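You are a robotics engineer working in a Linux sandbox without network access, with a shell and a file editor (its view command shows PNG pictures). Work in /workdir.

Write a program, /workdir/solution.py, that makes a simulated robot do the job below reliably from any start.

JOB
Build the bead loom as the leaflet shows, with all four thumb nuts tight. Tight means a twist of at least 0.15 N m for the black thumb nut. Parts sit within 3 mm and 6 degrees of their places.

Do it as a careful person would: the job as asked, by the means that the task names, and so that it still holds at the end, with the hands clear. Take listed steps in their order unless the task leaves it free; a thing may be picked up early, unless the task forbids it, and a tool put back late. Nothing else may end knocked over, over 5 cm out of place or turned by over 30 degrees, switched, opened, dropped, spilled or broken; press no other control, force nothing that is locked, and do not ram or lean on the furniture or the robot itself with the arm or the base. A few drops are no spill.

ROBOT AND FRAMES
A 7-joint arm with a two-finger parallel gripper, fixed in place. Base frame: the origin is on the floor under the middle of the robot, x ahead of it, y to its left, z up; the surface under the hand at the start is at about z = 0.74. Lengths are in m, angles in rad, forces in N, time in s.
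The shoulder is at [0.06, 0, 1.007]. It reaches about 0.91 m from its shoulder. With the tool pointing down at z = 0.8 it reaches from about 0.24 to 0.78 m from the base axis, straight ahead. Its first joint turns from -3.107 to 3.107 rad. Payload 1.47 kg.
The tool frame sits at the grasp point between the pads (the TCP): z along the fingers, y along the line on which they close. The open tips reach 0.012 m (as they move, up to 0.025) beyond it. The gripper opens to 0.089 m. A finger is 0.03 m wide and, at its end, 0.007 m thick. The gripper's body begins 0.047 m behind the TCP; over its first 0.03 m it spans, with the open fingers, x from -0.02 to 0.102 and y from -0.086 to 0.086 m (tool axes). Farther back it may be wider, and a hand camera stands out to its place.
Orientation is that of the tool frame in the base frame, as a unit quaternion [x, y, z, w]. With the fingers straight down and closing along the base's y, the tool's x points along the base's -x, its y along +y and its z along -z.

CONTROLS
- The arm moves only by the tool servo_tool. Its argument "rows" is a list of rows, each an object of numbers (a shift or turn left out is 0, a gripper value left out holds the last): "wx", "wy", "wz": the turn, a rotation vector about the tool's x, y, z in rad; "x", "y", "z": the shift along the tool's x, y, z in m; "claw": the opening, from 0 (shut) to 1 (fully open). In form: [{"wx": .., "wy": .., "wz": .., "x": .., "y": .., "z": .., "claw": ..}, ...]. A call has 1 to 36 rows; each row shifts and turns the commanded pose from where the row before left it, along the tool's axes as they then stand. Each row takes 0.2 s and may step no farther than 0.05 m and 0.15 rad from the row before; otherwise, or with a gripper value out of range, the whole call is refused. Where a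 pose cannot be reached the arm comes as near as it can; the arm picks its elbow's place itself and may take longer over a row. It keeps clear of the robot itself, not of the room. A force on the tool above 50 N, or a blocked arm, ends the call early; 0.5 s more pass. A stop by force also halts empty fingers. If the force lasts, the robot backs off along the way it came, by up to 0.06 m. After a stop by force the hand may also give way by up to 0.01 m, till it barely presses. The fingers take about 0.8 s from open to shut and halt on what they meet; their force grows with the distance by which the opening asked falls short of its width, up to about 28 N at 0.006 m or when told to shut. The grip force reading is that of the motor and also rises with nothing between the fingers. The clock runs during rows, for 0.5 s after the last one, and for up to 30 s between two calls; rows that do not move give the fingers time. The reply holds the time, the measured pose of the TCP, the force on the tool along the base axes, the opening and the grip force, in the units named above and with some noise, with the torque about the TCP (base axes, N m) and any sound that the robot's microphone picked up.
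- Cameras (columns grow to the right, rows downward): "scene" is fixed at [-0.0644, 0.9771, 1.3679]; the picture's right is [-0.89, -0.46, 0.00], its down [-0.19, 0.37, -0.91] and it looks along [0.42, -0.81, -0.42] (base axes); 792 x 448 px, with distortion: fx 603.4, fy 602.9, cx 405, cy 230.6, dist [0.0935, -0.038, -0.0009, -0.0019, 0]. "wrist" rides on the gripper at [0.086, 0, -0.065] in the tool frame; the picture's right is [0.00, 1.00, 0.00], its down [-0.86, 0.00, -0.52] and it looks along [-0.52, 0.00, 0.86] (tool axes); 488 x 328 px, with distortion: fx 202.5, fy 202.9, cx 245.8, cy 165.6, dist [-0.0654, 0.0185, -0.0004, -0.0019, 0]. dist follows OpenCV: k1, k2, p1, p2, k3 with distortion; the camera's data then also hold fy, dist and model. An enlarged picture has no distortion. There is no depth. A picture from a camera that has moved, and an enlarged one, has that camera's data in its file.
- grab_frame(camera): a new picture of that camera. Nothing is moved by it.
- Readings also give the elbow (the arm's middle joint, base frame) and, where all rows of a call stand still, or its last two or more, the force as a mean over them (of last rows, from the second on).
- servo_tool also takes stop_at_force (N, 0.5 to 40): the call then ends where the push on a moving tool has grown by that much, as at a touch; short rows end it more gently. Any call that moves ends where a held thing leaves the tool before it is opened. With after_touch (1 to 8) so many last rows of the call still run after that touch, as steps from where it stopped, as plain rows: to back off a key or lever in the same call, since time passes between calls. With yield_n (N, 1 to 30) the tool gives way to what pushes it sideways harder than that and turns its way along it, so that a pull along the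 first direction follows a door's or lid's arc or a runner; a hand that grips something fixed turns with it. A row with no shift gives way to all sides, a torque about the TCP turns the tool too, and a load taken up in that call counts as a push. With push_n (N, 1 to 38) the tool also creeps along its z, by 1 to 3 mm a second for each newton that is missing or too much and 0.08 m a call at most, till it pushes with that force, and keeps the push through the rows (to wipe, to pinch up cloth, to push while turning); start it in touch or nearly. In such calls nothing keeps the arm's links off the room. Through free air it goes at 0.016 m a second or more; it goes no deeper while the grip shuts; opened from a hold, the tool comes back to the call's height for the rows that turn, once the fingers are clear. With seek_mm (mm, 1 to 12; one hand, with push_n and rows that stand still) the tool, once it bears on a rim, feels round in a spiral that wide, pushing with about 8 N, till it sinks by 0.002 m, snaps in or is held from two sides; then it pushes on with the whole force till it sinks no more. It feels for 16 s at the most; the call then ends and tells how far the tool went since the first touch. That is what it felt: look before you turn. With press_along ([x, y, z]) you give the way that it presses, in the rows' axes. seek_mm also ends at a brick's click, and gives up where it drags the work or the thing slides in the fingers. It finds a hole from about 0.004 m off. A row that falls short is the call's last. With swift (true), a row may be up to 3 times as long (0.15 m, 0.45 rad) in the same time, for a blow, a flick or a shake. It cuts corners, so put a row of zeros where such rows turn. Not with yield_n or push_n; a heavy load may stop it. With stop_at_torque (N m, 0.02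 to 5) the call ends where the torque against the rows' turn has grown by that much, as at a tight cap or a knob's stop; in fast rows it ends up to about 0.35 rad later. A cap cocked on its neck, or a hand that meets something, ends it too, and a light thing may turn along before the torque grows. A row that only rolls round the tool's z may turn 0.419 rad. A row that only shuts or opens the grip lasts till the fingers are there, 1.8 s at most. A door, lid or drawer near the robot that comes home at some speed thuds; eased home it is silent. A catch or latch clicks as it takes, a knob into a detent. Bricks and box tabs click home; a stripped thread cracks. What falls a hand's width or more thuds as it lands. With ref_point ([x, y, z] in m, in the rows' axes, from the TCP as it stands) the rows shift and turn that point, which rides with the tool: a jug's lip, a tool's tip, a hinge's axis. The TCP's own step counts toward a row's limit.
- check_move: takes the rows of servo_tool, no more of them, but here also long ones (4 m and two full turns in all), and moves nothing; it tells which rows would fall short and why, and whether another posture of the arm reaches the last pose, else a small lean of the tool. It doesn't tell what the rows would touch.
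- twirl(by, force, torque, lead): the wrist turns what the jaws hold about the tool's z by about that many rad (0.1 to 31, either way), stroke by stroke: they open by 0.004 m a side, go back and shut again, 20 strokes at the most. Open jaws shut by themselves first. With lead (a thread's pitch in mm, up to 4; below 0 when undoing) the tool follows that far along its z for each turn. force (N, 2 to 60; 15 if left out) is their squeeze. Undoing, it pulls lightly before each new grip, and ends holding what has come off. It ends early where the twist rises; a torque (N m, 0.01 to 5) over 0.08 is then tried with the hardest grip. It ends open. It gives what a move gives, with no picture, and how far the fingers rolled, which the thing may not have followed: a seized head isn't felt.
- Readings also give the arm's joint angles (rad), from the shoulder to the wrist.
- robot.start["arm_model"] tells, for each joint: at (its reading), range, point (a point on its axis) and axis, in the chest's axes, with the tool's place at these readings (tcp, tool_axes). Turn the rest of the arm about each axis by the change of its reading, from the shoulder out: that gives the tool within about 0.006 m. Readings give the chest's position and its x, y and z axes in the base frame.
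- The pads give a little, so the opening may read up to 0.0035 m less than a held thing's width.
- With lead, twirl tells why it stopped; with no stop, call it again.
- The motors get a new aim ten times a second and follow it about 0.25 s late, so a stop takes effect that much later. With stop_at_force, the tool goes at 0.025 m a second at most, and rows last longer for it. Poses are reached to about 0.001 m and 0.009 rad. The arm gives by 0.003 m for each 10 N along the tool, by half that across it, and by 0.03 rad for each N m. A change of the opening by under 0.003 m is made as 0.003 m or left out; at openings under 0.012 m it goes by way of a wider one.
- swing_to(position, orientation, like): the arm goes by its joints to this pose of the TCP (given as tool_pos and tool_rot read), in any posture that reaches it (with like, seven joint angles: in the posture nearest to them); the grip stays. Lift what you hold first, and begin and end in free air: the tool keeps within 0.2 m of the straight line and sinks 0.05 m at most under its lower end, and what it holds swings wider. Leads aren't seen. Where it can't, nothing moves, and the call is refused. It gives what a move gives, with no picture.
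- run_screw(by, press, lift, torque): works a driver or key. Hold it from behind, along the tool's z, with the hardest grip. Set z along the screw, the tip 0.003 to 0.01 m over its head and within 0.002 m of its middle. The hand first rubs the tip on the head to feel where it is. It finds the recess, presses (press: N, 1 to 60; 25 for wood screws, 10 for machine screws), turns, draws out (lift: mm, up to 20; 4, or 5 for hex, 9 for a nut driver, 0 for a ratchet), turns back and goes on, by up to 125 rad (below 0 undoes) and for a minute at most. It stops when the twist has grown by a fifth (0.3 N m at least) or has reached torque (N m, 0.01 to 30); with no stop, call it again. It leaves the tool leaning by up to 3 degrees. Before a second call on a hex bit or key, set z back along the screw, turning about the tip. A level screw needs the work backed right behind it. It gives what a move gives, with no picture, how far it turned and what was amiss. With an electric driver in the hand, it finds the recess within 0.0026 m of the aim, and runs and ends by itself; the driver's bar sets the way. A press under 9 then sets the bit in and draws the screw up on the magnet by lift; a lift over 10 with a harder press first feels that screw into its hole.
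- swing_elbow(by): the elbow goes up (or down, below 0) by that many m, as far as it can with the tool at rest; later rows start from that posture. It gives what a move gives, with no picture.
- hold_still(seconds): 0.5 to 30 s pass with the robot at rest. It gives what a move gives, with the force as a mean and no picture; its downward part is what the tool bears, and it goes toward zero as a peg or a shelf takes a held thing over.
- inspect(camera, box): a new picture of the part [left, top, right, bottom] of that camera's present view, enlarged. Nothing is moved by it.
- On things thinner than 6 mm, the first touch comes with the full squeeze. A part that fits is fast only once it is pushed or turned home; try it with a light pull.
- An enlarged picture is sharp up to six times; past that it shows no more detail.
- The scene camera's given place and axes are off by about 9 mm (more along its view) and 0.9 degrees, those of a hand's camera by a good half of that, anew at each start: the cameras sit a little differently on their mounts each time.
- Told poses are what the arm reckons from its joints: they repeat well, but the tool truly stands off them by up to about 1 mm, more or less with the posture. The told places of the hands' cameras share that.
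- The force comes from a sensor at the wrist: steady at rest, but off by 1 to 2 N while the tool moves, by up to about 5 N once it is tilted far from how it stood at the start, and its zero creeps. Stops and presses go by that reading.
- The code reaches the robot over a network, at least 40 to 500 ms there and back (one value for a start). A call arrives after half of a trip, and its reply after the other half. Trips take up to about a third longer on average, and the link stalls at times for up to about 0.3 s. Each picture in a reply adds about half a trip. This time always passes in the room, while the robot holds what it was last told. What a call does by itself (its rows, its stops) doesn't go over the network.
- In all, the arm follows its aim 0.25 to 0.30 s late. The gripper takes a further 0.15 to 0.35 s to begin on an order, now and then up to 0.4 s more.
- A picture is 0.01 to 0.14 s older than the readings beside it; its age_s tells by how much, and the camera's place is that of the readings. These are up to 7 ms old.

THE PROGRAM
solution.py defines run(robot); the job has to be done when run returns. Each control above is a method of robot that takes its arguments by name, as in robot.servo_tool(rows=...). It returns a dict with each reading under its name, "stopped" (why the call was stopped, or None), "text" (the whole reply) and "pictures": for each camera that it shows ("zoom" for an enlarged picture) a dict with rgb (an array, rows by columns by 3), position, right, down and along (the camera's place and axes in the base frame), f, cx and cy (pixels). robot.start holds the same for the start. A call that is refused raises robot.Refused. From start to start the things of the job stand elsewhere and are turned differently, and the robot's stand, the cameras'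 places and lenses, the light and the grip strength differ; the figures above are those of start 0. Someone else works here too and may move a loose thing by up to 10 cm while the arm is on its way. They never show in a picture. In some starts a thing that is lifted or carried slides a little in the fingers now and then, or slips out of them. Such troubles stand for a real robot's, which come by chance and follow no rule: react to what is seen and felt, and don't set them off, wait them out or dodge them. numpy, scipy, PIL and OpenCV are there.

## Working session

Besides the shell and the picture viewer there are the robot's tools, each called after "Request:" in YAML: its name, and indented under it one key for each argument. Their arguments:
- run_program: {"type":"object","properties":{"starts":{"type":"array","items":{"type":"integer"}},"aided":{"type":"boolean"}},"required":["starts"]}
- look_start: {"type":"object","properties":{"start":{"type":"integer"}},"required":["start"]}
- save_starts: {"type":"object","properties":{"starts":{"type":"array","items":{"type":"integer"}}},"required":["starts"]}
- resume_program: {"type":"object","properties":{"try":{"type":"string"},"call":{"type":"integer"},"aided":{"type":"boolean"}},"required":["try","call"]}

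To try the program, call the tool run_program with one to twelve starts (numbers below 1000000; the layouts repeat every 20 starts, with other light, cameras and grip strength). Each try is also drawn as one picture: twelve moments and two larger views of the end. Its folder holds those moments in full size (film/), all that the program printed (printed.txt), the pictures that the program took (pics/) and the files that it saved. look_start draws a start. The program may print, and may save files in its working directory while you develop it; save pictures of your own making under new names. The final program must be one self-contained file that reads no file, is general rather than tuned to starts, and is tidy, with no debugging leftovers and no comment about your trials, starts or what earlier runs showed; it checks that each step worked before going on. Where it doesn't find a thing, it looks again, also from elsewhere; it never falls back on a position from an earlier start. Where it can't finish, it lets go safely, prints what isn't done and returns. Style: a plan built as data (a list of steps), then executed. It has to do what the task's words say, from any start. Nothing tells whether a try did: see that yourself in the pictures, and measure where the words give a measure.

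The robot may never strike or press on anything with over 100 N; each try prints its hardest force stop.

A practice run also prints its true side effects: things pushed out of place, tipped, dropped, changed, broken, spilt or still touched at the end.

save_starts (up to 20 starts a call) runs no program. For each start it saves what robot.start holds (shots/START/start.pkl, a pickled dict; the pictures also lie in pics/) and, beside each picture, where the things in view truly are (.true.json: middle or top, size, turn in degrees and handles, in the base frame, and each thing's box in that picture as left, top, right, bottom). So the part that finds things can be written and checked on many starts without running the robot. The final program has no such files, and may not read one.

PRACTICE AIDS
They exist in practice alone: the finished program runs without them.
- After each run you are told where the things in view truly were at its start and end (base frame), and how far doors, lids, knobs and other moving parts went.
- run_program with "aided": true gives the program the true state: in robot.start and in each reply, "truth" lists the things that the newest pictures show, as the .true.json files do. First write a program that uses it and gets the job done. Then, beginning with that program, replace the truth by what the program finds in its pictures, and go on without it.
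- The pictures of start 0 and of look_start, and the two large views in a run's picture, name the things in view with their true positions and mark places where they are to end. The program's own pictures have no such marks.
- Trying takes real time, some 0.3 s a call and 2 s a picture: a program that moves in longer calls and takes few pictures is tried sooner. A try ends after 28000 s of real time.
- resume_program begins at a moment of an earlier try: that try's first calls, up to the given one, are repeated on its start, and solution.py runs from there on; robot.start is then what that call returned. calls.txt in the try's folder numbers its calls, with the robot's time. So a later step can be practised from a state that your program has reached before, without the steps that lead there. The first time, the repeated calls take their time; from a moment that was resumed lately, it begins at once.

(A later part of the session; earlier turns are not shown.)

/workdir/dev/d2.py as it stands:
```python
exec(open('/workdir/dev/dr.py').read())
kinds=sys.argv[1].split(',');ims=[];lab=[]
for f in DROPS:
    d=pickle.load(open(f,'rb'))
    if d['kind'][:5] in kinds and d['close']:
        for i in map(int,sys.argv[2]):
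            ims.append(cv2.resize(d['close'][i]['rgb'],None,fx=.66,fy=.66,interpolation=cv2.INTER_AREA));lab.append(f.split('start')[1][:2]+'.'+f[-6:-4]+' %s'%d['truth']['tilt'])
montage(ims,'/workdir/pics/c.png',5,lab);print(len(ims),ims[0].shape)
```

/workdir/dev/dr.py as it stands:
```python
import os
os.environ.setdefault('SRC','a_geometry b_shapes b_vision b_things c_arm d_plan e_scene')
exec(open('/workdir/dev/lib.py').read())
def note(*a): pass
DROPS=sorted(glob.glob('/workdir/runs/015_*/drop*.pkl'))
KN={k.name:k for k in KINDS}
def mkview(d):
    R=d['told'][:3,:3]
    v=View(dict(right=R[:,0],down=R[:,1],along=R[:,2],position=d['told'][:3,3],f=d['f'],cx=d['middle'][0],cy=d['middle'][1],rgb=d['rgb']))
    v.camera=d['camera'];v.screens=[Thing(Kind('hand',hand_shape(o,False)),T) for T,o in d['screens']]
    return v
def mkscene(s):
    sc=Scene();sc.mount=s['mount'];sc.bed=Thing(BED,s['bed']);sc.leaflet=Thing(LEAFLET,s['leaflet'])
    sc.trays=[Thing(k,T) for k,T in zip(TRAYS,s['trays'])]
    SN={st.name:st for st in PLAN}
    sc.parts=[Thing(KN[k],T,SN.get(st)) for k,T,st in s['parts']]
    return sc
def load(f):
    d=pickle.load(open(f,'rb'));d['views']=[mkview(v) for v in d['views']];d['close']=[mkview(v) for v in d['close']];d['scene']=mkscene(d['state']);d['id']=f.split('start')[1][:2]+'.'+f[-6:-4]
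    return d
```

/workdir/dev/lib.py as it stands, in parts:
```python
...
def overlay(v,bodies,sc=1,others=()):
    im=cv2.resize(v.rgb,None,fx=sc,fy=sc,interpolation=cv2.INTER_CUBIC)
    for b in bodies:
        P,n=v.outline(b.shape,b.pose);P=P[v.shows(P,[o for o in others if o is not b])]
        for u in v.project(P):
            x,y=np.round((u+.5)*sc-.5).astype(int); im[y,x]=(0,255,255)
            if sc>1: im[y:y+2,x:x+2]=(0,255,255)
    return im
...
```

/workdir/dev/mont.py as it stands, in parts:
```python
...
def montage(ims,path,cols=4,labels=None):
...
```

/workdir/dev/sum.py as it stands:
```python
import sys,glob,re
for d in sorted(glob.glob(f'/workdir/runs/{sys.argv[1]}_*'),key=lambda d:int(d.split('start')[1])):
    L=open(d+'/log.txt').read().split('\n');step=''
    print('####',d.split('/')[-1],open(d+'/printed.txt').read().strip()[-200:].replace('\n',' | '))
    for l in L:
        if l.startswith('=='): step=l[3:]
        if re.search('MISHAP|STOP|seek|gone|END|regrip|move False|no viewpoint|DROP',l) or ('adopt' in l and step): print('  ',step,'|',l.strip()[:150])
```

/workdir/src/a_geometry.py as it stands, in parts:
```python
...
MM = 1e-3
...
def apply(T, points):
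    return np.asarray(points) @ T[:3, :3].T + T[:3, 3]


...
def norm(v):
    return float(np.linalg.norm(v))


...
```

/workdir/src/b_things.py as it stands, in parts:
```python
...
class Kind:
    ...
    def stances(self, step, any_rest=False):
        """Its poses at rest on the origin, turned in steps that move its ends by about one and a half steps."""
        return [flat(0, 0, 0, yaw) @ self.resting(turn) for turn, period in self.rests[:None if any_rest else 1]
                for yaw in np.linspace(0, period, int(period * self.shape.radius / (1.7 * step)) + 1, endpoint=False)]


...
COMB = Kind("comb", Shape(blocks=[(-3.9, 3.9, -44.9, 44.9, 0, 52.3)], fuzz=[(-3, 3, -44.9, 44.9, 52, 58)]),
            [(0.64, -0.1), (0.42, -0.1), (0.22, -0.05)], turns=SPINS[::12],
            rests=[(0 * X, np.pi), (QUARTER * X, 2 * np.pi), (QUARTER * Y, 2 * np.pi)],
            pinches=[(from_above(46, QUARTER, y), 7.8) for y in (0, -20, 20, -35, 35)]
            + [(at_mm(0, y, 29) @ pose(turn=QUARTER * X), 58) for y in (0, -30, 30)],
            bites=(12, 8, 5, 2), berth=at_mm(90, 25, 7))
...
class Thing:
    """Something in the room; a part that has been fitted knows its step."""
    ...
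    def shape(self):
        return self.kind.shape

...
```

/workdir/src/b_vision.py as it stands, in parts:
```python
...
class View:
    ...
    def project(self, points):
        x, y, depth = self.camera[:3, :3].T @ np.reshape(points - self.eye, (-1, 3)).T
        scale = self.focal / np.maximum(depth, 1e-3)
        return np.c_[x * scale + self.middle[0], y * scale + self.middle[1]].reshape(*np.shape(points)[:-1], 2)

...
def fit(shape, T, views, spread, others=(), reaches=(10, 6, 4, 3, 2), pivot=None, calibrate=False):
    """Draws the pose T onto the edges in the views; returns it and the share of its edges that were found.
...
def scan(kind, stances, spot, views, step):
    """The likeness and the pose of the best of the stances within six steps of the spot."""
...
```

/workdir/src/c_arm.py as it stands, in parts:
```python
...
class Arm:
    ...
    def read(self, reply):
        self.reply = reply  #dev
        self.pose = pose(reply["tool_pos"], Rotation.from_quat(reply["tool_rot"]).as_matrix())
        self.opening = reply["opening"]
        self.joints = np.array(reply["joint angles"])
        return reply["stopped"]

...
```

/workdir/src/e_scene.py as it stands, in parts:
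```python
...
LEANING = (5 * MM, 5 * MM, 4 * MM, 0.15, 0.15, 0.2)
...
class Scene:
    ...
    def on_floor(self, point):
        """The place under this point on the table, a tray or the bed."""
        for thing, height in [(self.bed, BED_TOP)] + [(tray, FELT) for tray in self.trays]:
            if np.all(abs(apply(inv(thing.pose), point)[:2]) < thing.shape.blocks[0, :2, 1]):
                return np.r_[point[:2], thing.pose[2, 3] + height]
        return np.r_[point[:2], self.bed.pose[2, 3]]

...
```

View /workdir/pics/c.png

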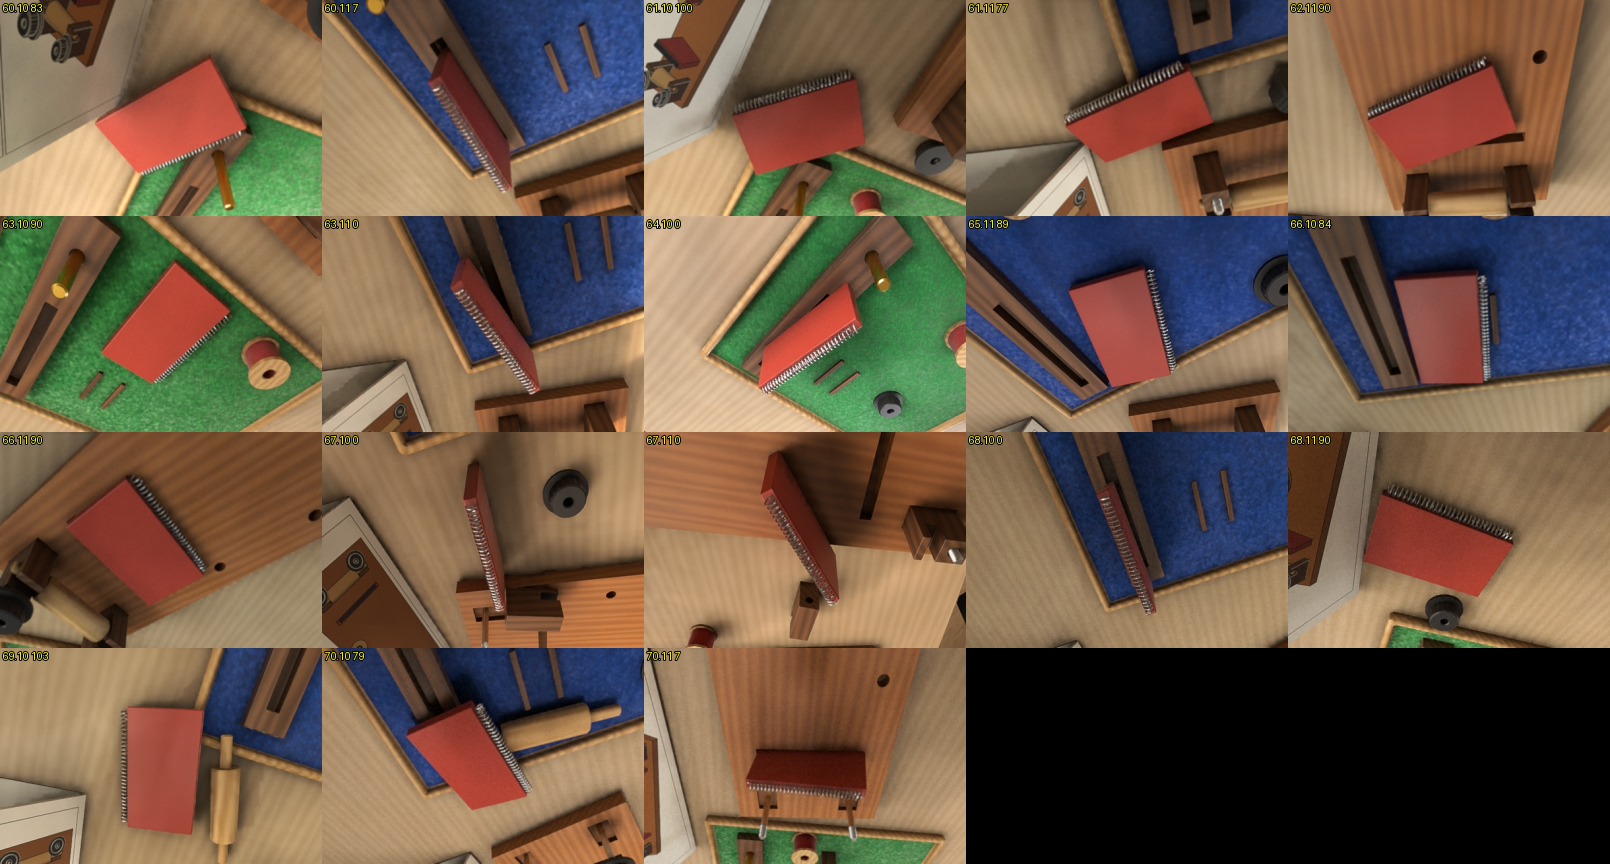

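```bash
cd /workdir; python dev/d2.py pin,rolle 0; cp pics/c.png pics/c1.png;  python dev/d2.py post,reel 0; cp pics/c.png pics/c2.png; python dev/sum.py 014 | cut -c1-170 | grep -v 'no viewpoint' | head -150
```

```text
23 (216, 322, 3)
27 (216, 322, 3)
#### 014_start52 Stopped: comb 2: the comb is not where it was | Not done: comb 2
   thumb nut 4 834.0 | regrip [-0.15 -0.25  0.07]
   comb 2 1223.4 | adopt comb 1.013 [759.18 139.79 775.91] up [0. 0. 1.] red 0.0
   comb 2 1223.4 | MISHAP the comb is not where it was [0.76 0.14 0.78] 1298.2
   comb 2 1223.4 | adopt comb 0.641 [758.83 142.35 775.94] up [ 0. -0.  1.] red 0.0
   comb 2 1223.4 | MISHAP the comb is not where it was [0.76 0.14 0.78] 1348.0
   comb 2 1223.4 | adopt comb 0.639 [758.81 142.38 775.97] up [0. 0. 1.] red 0.0
   comb 2 1223.4 | MISHAP the comb is not where it was [0.76 0.14 0.78] 1398.3
   comb 2 1223.4 | adopt comb 0.616 [759.01 142.28 775.95] up [0. 0. 1.] red 0.0
   comb 2 1223.4 | MISHAP the comb is not where it was [0.76 0.14 0.78] 1448.7
   comb 2 1223.4 | adopt comb 0.641 [758.59 142.68 775.96] up [0. 0. 1.] red 0.0
   comb 2 1223.4 | MISHAP the comb is not where it was [0.76 0.14 0.78] 1499.2
   comb 2 1223.4 | adopt comb 0.625 [759.47 141.68 775.98] up [0. 0. 1.] red 0.0
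   comb 2 1223.4 | MISHAP the comb is not where it was [0.76 0.14 0.78] 1548.1
   comb 2 1223.4 | adopt comb 0.62 [759.53 141.65 775.95] up [0. 0. 1.] red 0.0
   comb 2 1223.4 | MISHAP the comb is not where it was [0.76 0.14 0.78] 1596.3
   comb 2 1223.4 | adopt comb 0.627 [759.58 141.91 775.94] up [ 0. -0.  1.] red 0.0
   comb 2 1223.4 | MISHAP the comb is not where it was [0.76 0.14 0.78] 1646.3
   comb 2 1223.4 | adopt comb 0.611 [758.96 142.35 775.95] up [0. 0. 1.] red 0.0
   comb 2 1223.4 | MISHAP the comb is not where it was [0.76 0.14 0.78] 1694.8
   comb 2 1223.4 | END 1697.6 ['comb 2']
#### 014_start53 Stopped: pin 1: no way to take a pin | Not done: pin 1, pin 2, red reel, white reel
   post 1 47.2 | seek -0.6 None 119.5
   post 3 155.1 | seek -0.7 stopped in row 4: it sank and bears again, or is held from two sides; the commanded pose is now the measured one 200.1
   post 4 204.9 | seek -0.8 stopped in row 4: it sank and bears again, or is held from two sides; the commanded pose is now the measured one 236.9
   thumb nut 2 498.2 | MISHAP the thumb nut is not in the fingers [0.18 0.55 0.75] 509.8
   thumb nut 2 498.2 | adopt thumb nut 0.646 [229.44 506.27 752.84] up [ 0. -0.  1.] red 0.0
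   comb 2 1114.7 | seek 0.3 stopped in row 4: it sank and bears again, or is held from two sides; the commanded pose is now the measured one 1148.6
   pin 1 1153.6 | MISHAP the pin is not seated [0.55 0.44 0.77] 1185.6
   pin 1 1153.6 | adopt pin 0.358 [439.98 593.55 743.38] up [-1. -0.  0.] red 0.0
   pin 1 1153.6 | STOP the arm fell short [0.56 0.44 0.84] [ 0.79  0.57 -0.06  1.78  0.02  0.4   0.04] 0.008 [5.9, 6.2, 13.6]
   pin 1 1153.6 | MISHAP the arm fell short [0.56 0.44 0.84] 1238.2
   pin 1 1153.6 | STOP the arm fell short [0.55 0.44 0.87] [ 0.79  0.51 -0.07  1.77  0.01  0.51  0.05] 0.008 [0.6, -0.3, 0.0]
   pin 1 1153.6 | MISHAP the arm fell short [0.55 0.44 0.87] 1239.9
   pin 1 1153.6 | adopt pin 0.509 [409.29 475.23 743.62] up [-1.  0. -0.] red 0.0
   pin 1 1153.6 | MISHAP no way to take a pin [0.41 0.48 0.74] 1261.0
   pin 1 1153.6 | gone pin [0.41 0.48 0.74]
   pin 1 1153.6 | adopt pin 0.409 [391.24 437.99 743.81] up [-1. -0.  0.] red 0.0
   pin 1 1153.6 | MISHAP no way to take a pin [0.39 0.44 0.74] 1290.1
   pin 1 1153.6 | MISHAP no way to take a pin [0.39 0.44 0.74] 1314.4
   pin 1 1153.6 | gone pin [0.39 0.44 0.74]
   pin 1 1153.6 | adopt pin 0.45 [243.31 438.24 744.98] up [-1.    0.   -0.01] red 0.0
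   pin 1 1153.6 | MISHAP no way to take a pin [0.44 0.59 0.74] 1334.5
   pin 1 1153.6 | gone pin [0.44 0.59 0.74]
   pin 1 1153.6 | adopt pin 0.48 [571.52 442.01 743.81] up [-1. -0.  0.] red 0.0
   pin 1 1153.6 | MISHAP no way to take a pin [0.57 0.44 0.74] 1360.8
   pin 1 1153.6 | gone pin [0.57 0.44 0.74]
   pin 1 1153.6 | adopt pin 0.477 [661.2  290.08 762.51] up [-1.    0.   -0.08] red 0.0
   pin 1 1153.6 | MISHAP no way to take a pin [0.66 0.29 0.76] 1387.8
   pin 1 1153.6 | END 1406.3 ['pin 1', 'pin 2', 'red reel', 'white reel']
#### 014_start54 Stopped: post 4: None | Not done: post 4, roller 1, roller 2, thumb nut 1, thumb nut 2, thumb nut 3, thumb nut 4, comb 1, comb 2, pin 1, pin 2, red reel,
   post 1 51.1 | adopt pin 0.504 [700.1  110.95 773.7 ] up [ 0. -0.  1.] red 0.0
   post 1 51.1 | seek -0.2 None 186.9
   post 3 224.5 | MISHAP the post is not in the fingers [0.33 0.18 0.81] 251.3
   post 3 224.5 | adopt post 0.455 [326.85 189.76 774.05] up [-0.01 -0.    1.  ] red 0.0
   post 4 310.2 | STOP stopped in row 11: the held thing left the tool; the commanded pose is now the measured one [0.46 0.18 0.86] [ 0.25  0.04  0.16  2.32 -0.01  0.77
   post 4 310.2 | MISHAP the post is not in the fingers [0.46 0.18 0.84] 325.5
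   post 4 310.2 | adopt post 0.695 [456.64 322.95 748.14] up [-0.  1.  0.] red 0.0
   post 4 310.2 | move False cost 2.4 0.8 0.0 width 0.034 0.042 0.042
   post 4 310.2 | move False cost 1.1 0.0 0.0 width 0.034 0.048 0.042
   post 4 310.2 | move False cost 1.1 0.0 0.0 width 0.034 0.048 0.042
   post 4 310.2 | move False cost 1.1 0.0 0.0 width 0.034 0.048 0.042
   post 4 310.2 | move False cost 1.1 0.0 0.0 width 0.034 0.048 0.042
   post 4 310.2 | move False cost 1.1 0.0 0.0 width 0.034 0.048 0.042
   post 4 310.2 | move False cost 1.1 0.0 0.0 width 0.034 0.048 0.042
   post 4 310.2 | move False cost 1.1 0.0 0.0 width 0.034 0.048 0.042
   post 4 310.2 | END 558.6 ['post 4', 'roller 1', 'roller 2', 'thumb nut 1', 'thumb nut 2', 'thumb nut 3', 'thumb nut 4', 'comb 1', 'comb 2', 'pin 1', 'pin 2', 'red re
#### 014_start55 Stopped: pin 2: no way to take a pin | Not done: pin 2, red reel, white reel
   post 1 49.4 | seek -1.3 stopped in row 4: it sank and bears again, or is held from two sides; the commanded pose is now the measured one 106.9
   post 3 138.2 | seek -0.6 stopped in row 4: it sank and bears again, or is held from two sides; the commanded pose is now the measured one 168.4
   thumb nut 2 440.2 | MISHAP the thumb nut is not in the fingers [0.37 0.34 0.75] 450.4
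   thumb nut 2 440.2 | adopt thumb nut 0.635 [366.16 289.96 752.67] up [-0. -0.  1.] red 0.0
   thumb nut 2 440.2 | STOP stopped in row 9: the held thing left the tool; the commanded pose is now the measured one [0.47 0.19 0.86] [ 0.42  0.1  -0.    2.26  0.    0.
   thumb nut 2 440.2 | MISHAP the thumb nut is not in the fingers [0.47 0.19 0.84] 480.3
   thumb nut 2 440.2 | adopt thumb nut 0.599 [451.5  213.76 752.65] up [-0. -0.  1.] red 0.0
   thumb nut 3 680.7 | regrip [-0.43  0.06 -0.84]
   comb 2 1085.6 | seek 4.7 None 1128.1
   pin 1 1133.3 | STOP stopped in row 8: the held thing left the tool; the commanded pose is now the measured one [0.55 0.22 0.88] [ 0.4   0.31  0.02  1.89 -0.01  0.93 
   pin 1 1133.3 | MISHAP the pin is not in the fingers [0.55 0.22 0.86] 1145.8
   pin 1 1133.3 | adopt pin 0.495 [549.1  343.3  743.79] up [-1.  0. -0.] red 0.0
   pin 2 1191.9 | MISHAP no way to take a pin [0.55 0.34 0.74] 1191.9
   pin 2 1191.9 | gone pin [0.55 0.34 0.74]
   pin 2 1191.9 | adopt pin 0.497 [463.7  184.98 743.79] up [-1. -0.  0.] red 0.0
   pin 2 1191.9 | MISHAP no way to take a pin [0.46 0.18 0.74] 1210.3
   pin 2 1191.9 | MISHAP no way to take a pin [0.47 0.19 0.74] 1229.3
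   pin 2 1191.9 | MISHAP no way to take a pin [0.47 0.19 0.74] 1246.4
   pin 2 1191.9 | MISHAP no way to take a pin [0.47 0.19 0.74] 1261.4
   pin 2 1191.9 | MISHAP no way to take a pin [0.47 0.19 0.74] 1277.8
   pin 2 1191.9 | MISHAP no way to take a pin [0.47 0.19 0.74] 1294.0
   pin 2 1191.9 | MISHAP no way to take a pin [0.47 0.19 0.74] 1309.3
   pin 2 1191.9 | MISHAP no way to take a pin [0.47 0.19 0.74] 1327.3
   pin 2 1191.9 | END 1332.3 ['pin 2', 'red reel', 'white reel']
#### 014_start56 Stopped: comb 2: the comb is not where it was | Not done: comb 2, pin 1, pin 2, red reel, white reel
   post 1 48.8 | seek -0.2 stopped in row 4: it sank and bears again, or is held from two sides; the commanded pose is now the measured one 110.9
   post 3 142.4 | seek -0.1 stopped in row 4: it sank and bears again, or is held from two sides; the commanded pose is now the measured one 177.5
   roller 1 211.2 | seek 0.9 stopped in row 4: it sank and bears again, or is held from two sides; the commanded pose is now the measured one 242.7
   roller 2 246.9 | seek -3.4 stopped in row 4: it sank and bears again, or is held from two sides; the commanded pose is now the measured one 284.0
   thumb nut 2 472.5 | MISHAP the thumb nut is not seated [ 0.57 -0.03  0.81] 658.7
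   thumb nut 2 472.5 | adopt thumb nut 0.497 [569.25 -34.26 804.54] up [0.03 0.   1.  ] red 0.0
   comb 1 1065.6 | seek 2.5 stopped in row 4: it sank and bears again, or is held from two sides; the commanded pose is now the measured one 1102.1
   comb 1 1065.6 | MISHAP the comb is not seated [ 0.52 -0.08  0.78] 1108.1
   comb 1 1065.6 | adopt comb 0.569 [ 669.94 -138.77  751.53] up [-0.93  0.01  0.36] red 0.0
   comb 1 1065.6 | STOP stopped in row 5: the force on the tool passed its limit at 50 N (the readings are from after the stop); the commanded pose is now the measured o
   comb 1 1065.6 | MISHAP stopped in row 5: the force on the tool passed its limit at 50 N (the readings are from after the stop); the commanded pose is now the measured
   comb 1 1065.6 | adopt comb 0.485 [676.02 -48.68 752.02] up [-0.94 -0.01  0.34] red 0.0
   comb 1 1065.6 | MISHAP no way to take a comb [ 0.68 -0.05  0.75] 1190.8
   comb 1 1065.6 | gone comb [ 0.67 -0.14  0.75]
   comb 1 1065.6 | gone comb [ 0.68 -0.05  0.75]
   comb 1 1065.6 | adopt comb 0.401 [562.94 -89.55 786.9 ] up [-0. -0.  1.] red 0.0
   comb 1 1065.6 | adopt comb 0.37 [660.64 -21.49 768.34] up [ 0.16 -0.09  0.98] red 0.0
   comb 2 1280.8 | MISHAP no way to take a comb [ 0.66 -0.02  0.77] 1280.8
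   comb 2 1280.8 | gone comb [ 0.66 -0.02  0.77]
   comb 2 1280.8 | adopt comb 0.327 [552.08 -39.36 743.16] up [-0.98 -0.17  0.09] red 0.0
   comb 2 1280.8 | MISHAP no way to take a comb [ 0.55 -0.04  0.74] 1300.4
   comb 2 1280.8 | MISHAP no way to take a comb [ 0.55 -0.04  0.74] 1343.0
   comb 2 1280.8 | MISHAP no way to take a comb [ 0.55 -0.04  0.74] 1377.7
   comb 2 1280.8 | MISHAP no way to take a comb [ 0.55 -0.04  0.74] 1412.2
   comb 2 1280.8 | MISHAP no way to take a comb [ 0.55 -0.04  0.74] 1446.1
   comb 2 1280.8 | gone comb [ 0.55 -0.04  0.74]
   comb 2 1280.8 | adopt comb 0.603 [ 670.71 -137.51  746.64] up [-0.98  0.04  0.21] red 0.0
   comb 2 1280.8 | MISHAP no way to take a comb [ 0.67 -0.14  0.75] 1478.8
   comb 2 1280.8 | gone comb [ 0.67 -0.14  0.75]
   comb 2 1280.8 | adopt comb 0.423 [ 534.37 -183.38  786.81] up [ 0. -0.  1.] red 0.0
   comb 2 1280.8 | MISHAP the comb is not seated [ 0.49 -0.27  0.78] 1570.1
   comb 2 1280.8 | adopt comb 0.518 [ 546.94 -467.02  775.81] up [0. 0. 1.] red 0.0
   comb 2 1280.8 | MISHAP the comb is not where it was [ 0.55 -0.47  0.78] 1611.7
   comb 2 1280.8 | END 1614.4 ['comb 2', 'pin 1', 'pin 2', 'red reel', 'white reel']
#### 014_start57 Stopped: comb 2: the comb is not where it was | Not done: comb 2
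   post 1 52.5 | seek -0.3 stopped in row 4: it sank and bears again, or is held from two sides; the commanded pose is now the measured one 108.9
   thumb nut 1 281.9 | seek 3.4 None 327.6
   thumb nut 1 281.9 | regrip [ 0.01  0.44 12.32]
   thumb nut 1 281.9 | MISHAP the thumb nut is not seated [ 0.59 -0.11  0.8 ] 341.3
   thumb nut 1 281.9 | adopt thumb nut 0.428 [ 587.2  -109.36  810.  ] up [0.01 0.04 1.  ] red 0.0
   comb 1 1075.9 | seek -0.0 stopped in row 4: it sank and bears again, or is held from two sides; the commanded pose is now the measured one 1102.6
   white reel 1236.9 | STOP stopped in row 14: the held thing left the tool; the commanded pose is now the measured one [ 0.41 -0.25  0.87] [-0.72  0.01  0.11  2.33  0.  
   white reel 1236.9 | MISHAP the reel is not in the fingers [ 0.41 -0.25  0.85] 1253.6
   white reel 1236.9 | adopt reel 0.307 [ 299.18 -256.37  754.45] up [-1.  0. -0.] red 0.13
   comb 2 1324.7 | adopt comb 0.463 [ 543.82 -397.39  773.59] up [-0. -0.  1.] red 0.0
   comb 2 1324.7 | MISHAP the comb is not where it was [ 0.54 -0.4   0.77] 1408.8
   comb 2 1324.7 | adopt comb 0.494 [ 672.85 -339.95  755.01] up [-0.89  0.01  0.45] red 0.0
   comb 2 1324.7 | MISHAP no way to take a comb [ 0.67 -0.34  0.76] 1424.6
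   comb 2 1324.7 | gone comb [ 0.67 -0.34  0.76]
   comb 2 1324.7 | adopt comb 0.349 [ 550.81 -396.67  784.97] up [0.06 0.04 1.  ] red 0.0
   comb 2 1324.7 | MISHAP the comb is not where it was [ 0.55 -0.4   0.78] 1502.0
   comb 2 1324.7 | adopt comb 0.492 [ 674.38 -340.65  752.28] up [-0.88 -0.07  0.47] red 0.0
   comb 2 1324.7 | MISHAP no way to take a comb [ 0.67 -0.34  0.75] 1515.3
   comb 2 1324.7 | gone comb [ 0.67 -0.34  0.75]
   comb 2 1324.7 | adopt comb 0.38 [ 582.71 -177.18  763.73] up [-0.93 -0.02  0.36] red 0.0
   comb 2 1324.7 | MISHAP no way to take a comb [ 0.58 -0.18  0.76] 1557.9
   comb 2 1324.7 | gone comb [ 0.58 -0.18  0.76]
```

View /workdir/pics/c1.png

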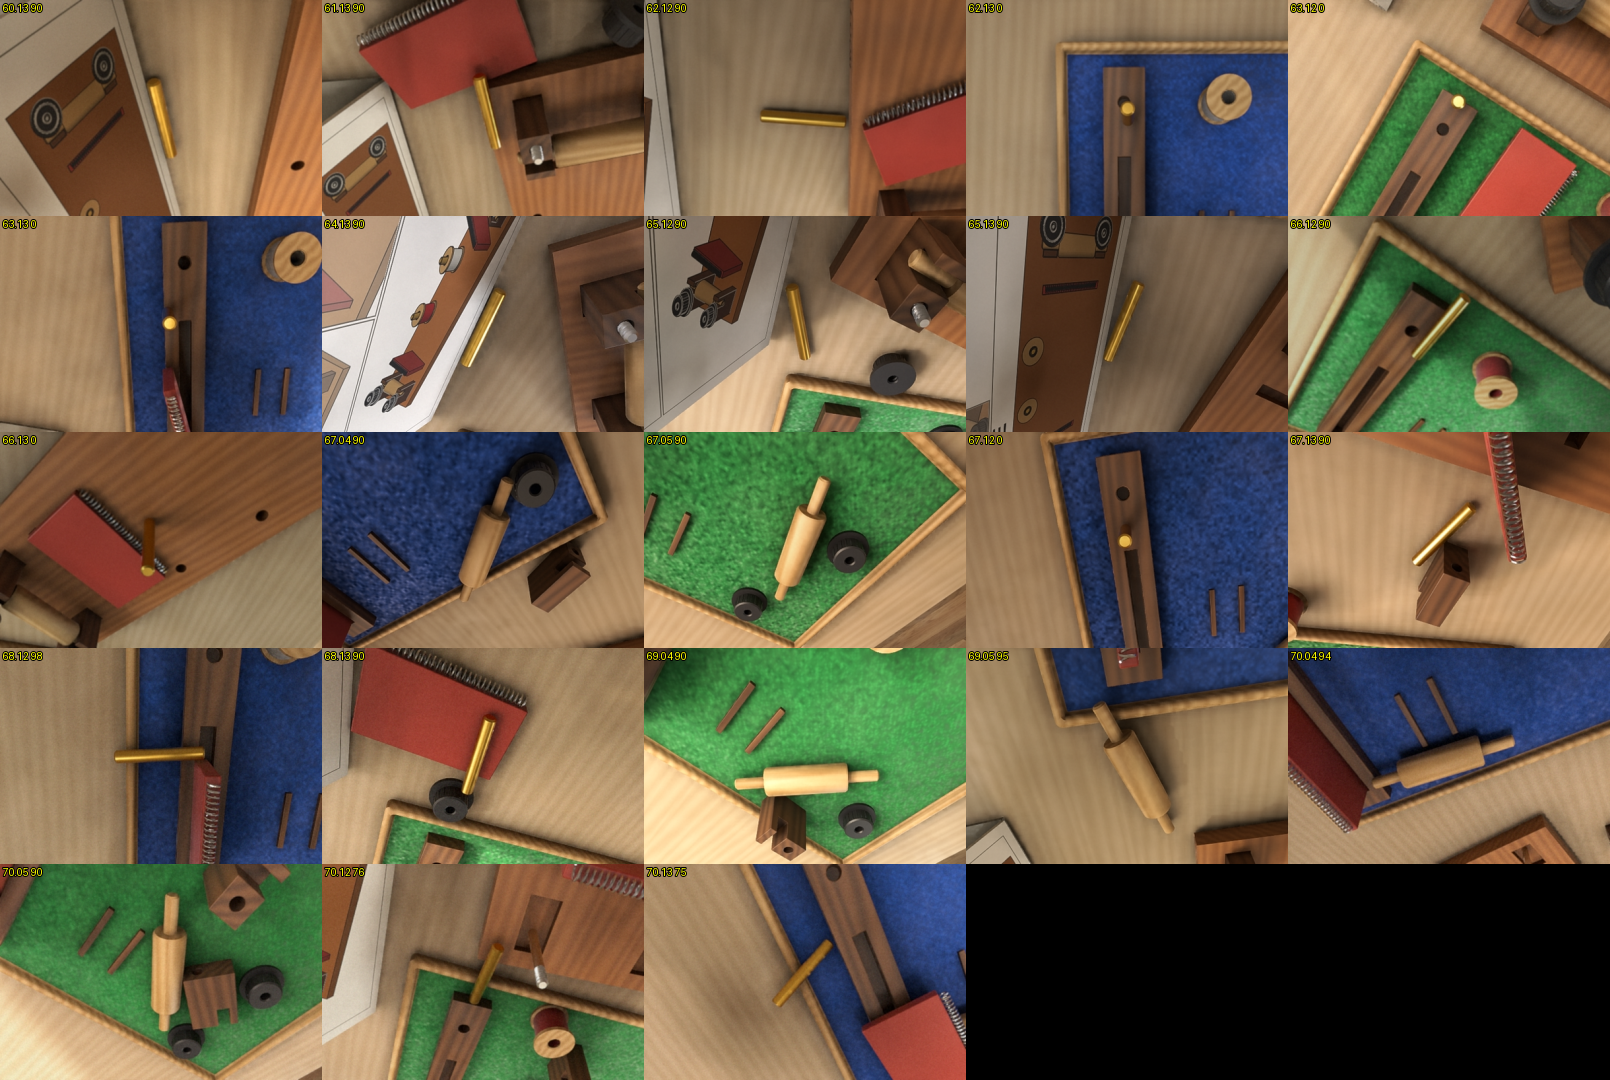

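View /workdir/pics/c2.png

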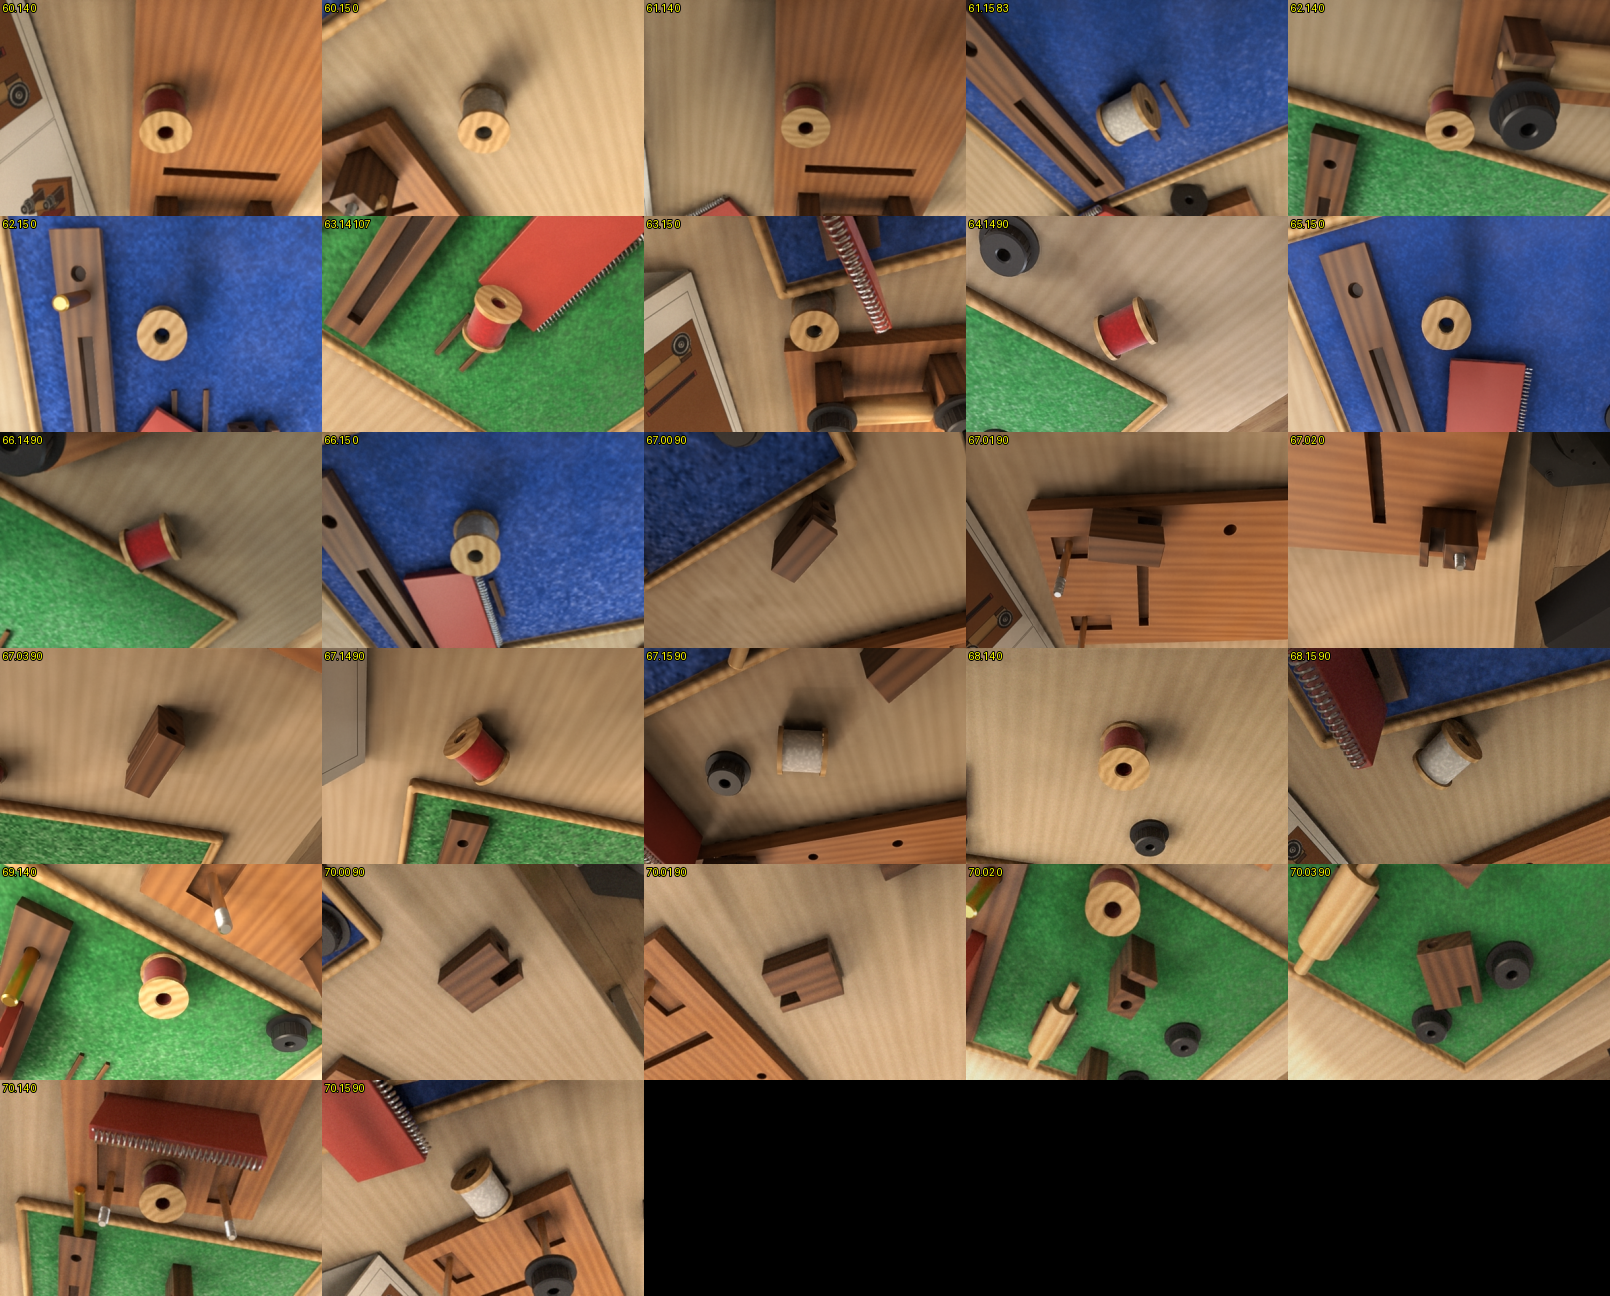

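```bash
cd /workdir; cat > dev/d3.py <<'E'
exec(open('/workdir/dev/dr.py').read())
def ortho(v,T,xs,ys,z):
    P=np.stack(np.meshgrid(xs,ys),-1);P=np.dstack([P,np.full(P.shape[:2],z)])*MM
    return cv2.remap(v.rgb,v.project(apply(T,P)).astype(np.float32),None,cv2.INTER_CUBIC)
def gridlines(im,xs,ys,st=10):
    im=im.copy()
    for i,x in enumerate(xs):
        if abs(x/st-round(x/st))<1e-6: im[::4,i]=(255,255,255); cv2.putText(im,'%d'%round(x),(i+1,10),0,.33,(255,255,0))
    for i,y in enumerate(ys):
        if abs(y/st-round(y/st))<1e-6: im[i,::4]=(255,255,255); cv2.putText(im,'%d'%round(y),(0,i-1),0,.33,(255,255,0))
    return im
ims=[]
for name,vi in (('66_10',1),('63_10',1)):
    d=load(f'/workdir/runs/015_start{name[:2]}/drop{name[3:]}.pkl');print(d['truth'])
for name in ('63_13','69_04'):
    d=load(f'/workdir/runs/015_start{name[:2]}/drop{name[3:]}.pkl');sc=d['scene']
    tr=min(sc.trays,key=lambda t:norm(t.middle-d['truth']['centre']))
    xs=np.arange(-10,145,.25);ys=np.arange(-110,110,.25)
    v=d['close'][1] if name=='63_13' else d['views'][1]
    ims.append(gridlines(ortho(v,tr.pose,xs,ys,17 if name=='63_13' else 8),xs,ys))
d=load('/workdir/runs/015_start66/drop11.pkl');print(d['truth']);
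montage(ims,'/workdir/pics/c.png',2)
ims=[]
for name in ('66_11','68_11'):
    d=load(f'/workdir/runs/015_start{name[:2]}/drop{name[3:]}.pkl');c=np.array(d['truth']['centre'])
    floor=d['scene'].on_floor(c)
    best=max((scan(COMB,COMB.stances(1.5*MM,True),floor,d['close'],1*MM) for _ in [0]),key=lambda s:s[0])
    T,sh=fit(COMB.shape,best[1],d['close'],LEANING);print(best[0],sh,apply(T,COMB.shape.middle),c,T[2])
    for v in d['close']: ims.append(overlay(v,[Thing(COMB,T)]))
montage(ims,'/workdir/pics/c1.png',3)
E
python dev/d3.py
```

```text
{'name': 'red warp comb', 'centre': [0.648, 0.137, 0.752], 'size': [0.008, 0.09, 0.058], 'yaw': 32.0, 'tilt': 84, 'foot_top_z': [0.745, 0.759]}
{'name': 'red warp comb', 'centre': [0.263, 0.622, 0.749], 'size': [0.008, 0.09, 0.058], 'yaw': 15.0, 'tilt': 90, 'foot_top_z': [0.745, 0.753]}
{'name': 'red warp comb', 'centre': [0.377, 0.371, 0.762], 'size': [0.008, 0.09, 0.058], 'yaw': 92.0, 'tilt': 90, 'foot_top_z': [0.758, 0.766]}
0.6790892421827783 0.7723577235772358 [0.378 0.371 0.762] [0.377 0.371 0.762] [-1.     0.     0.012  0.762]
0.6760960203280895 0.7482678983833718 [0.46  0.505 0.744] [0.461 0.505 0.744] [-1.     0.01   0.007  0.744]
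```

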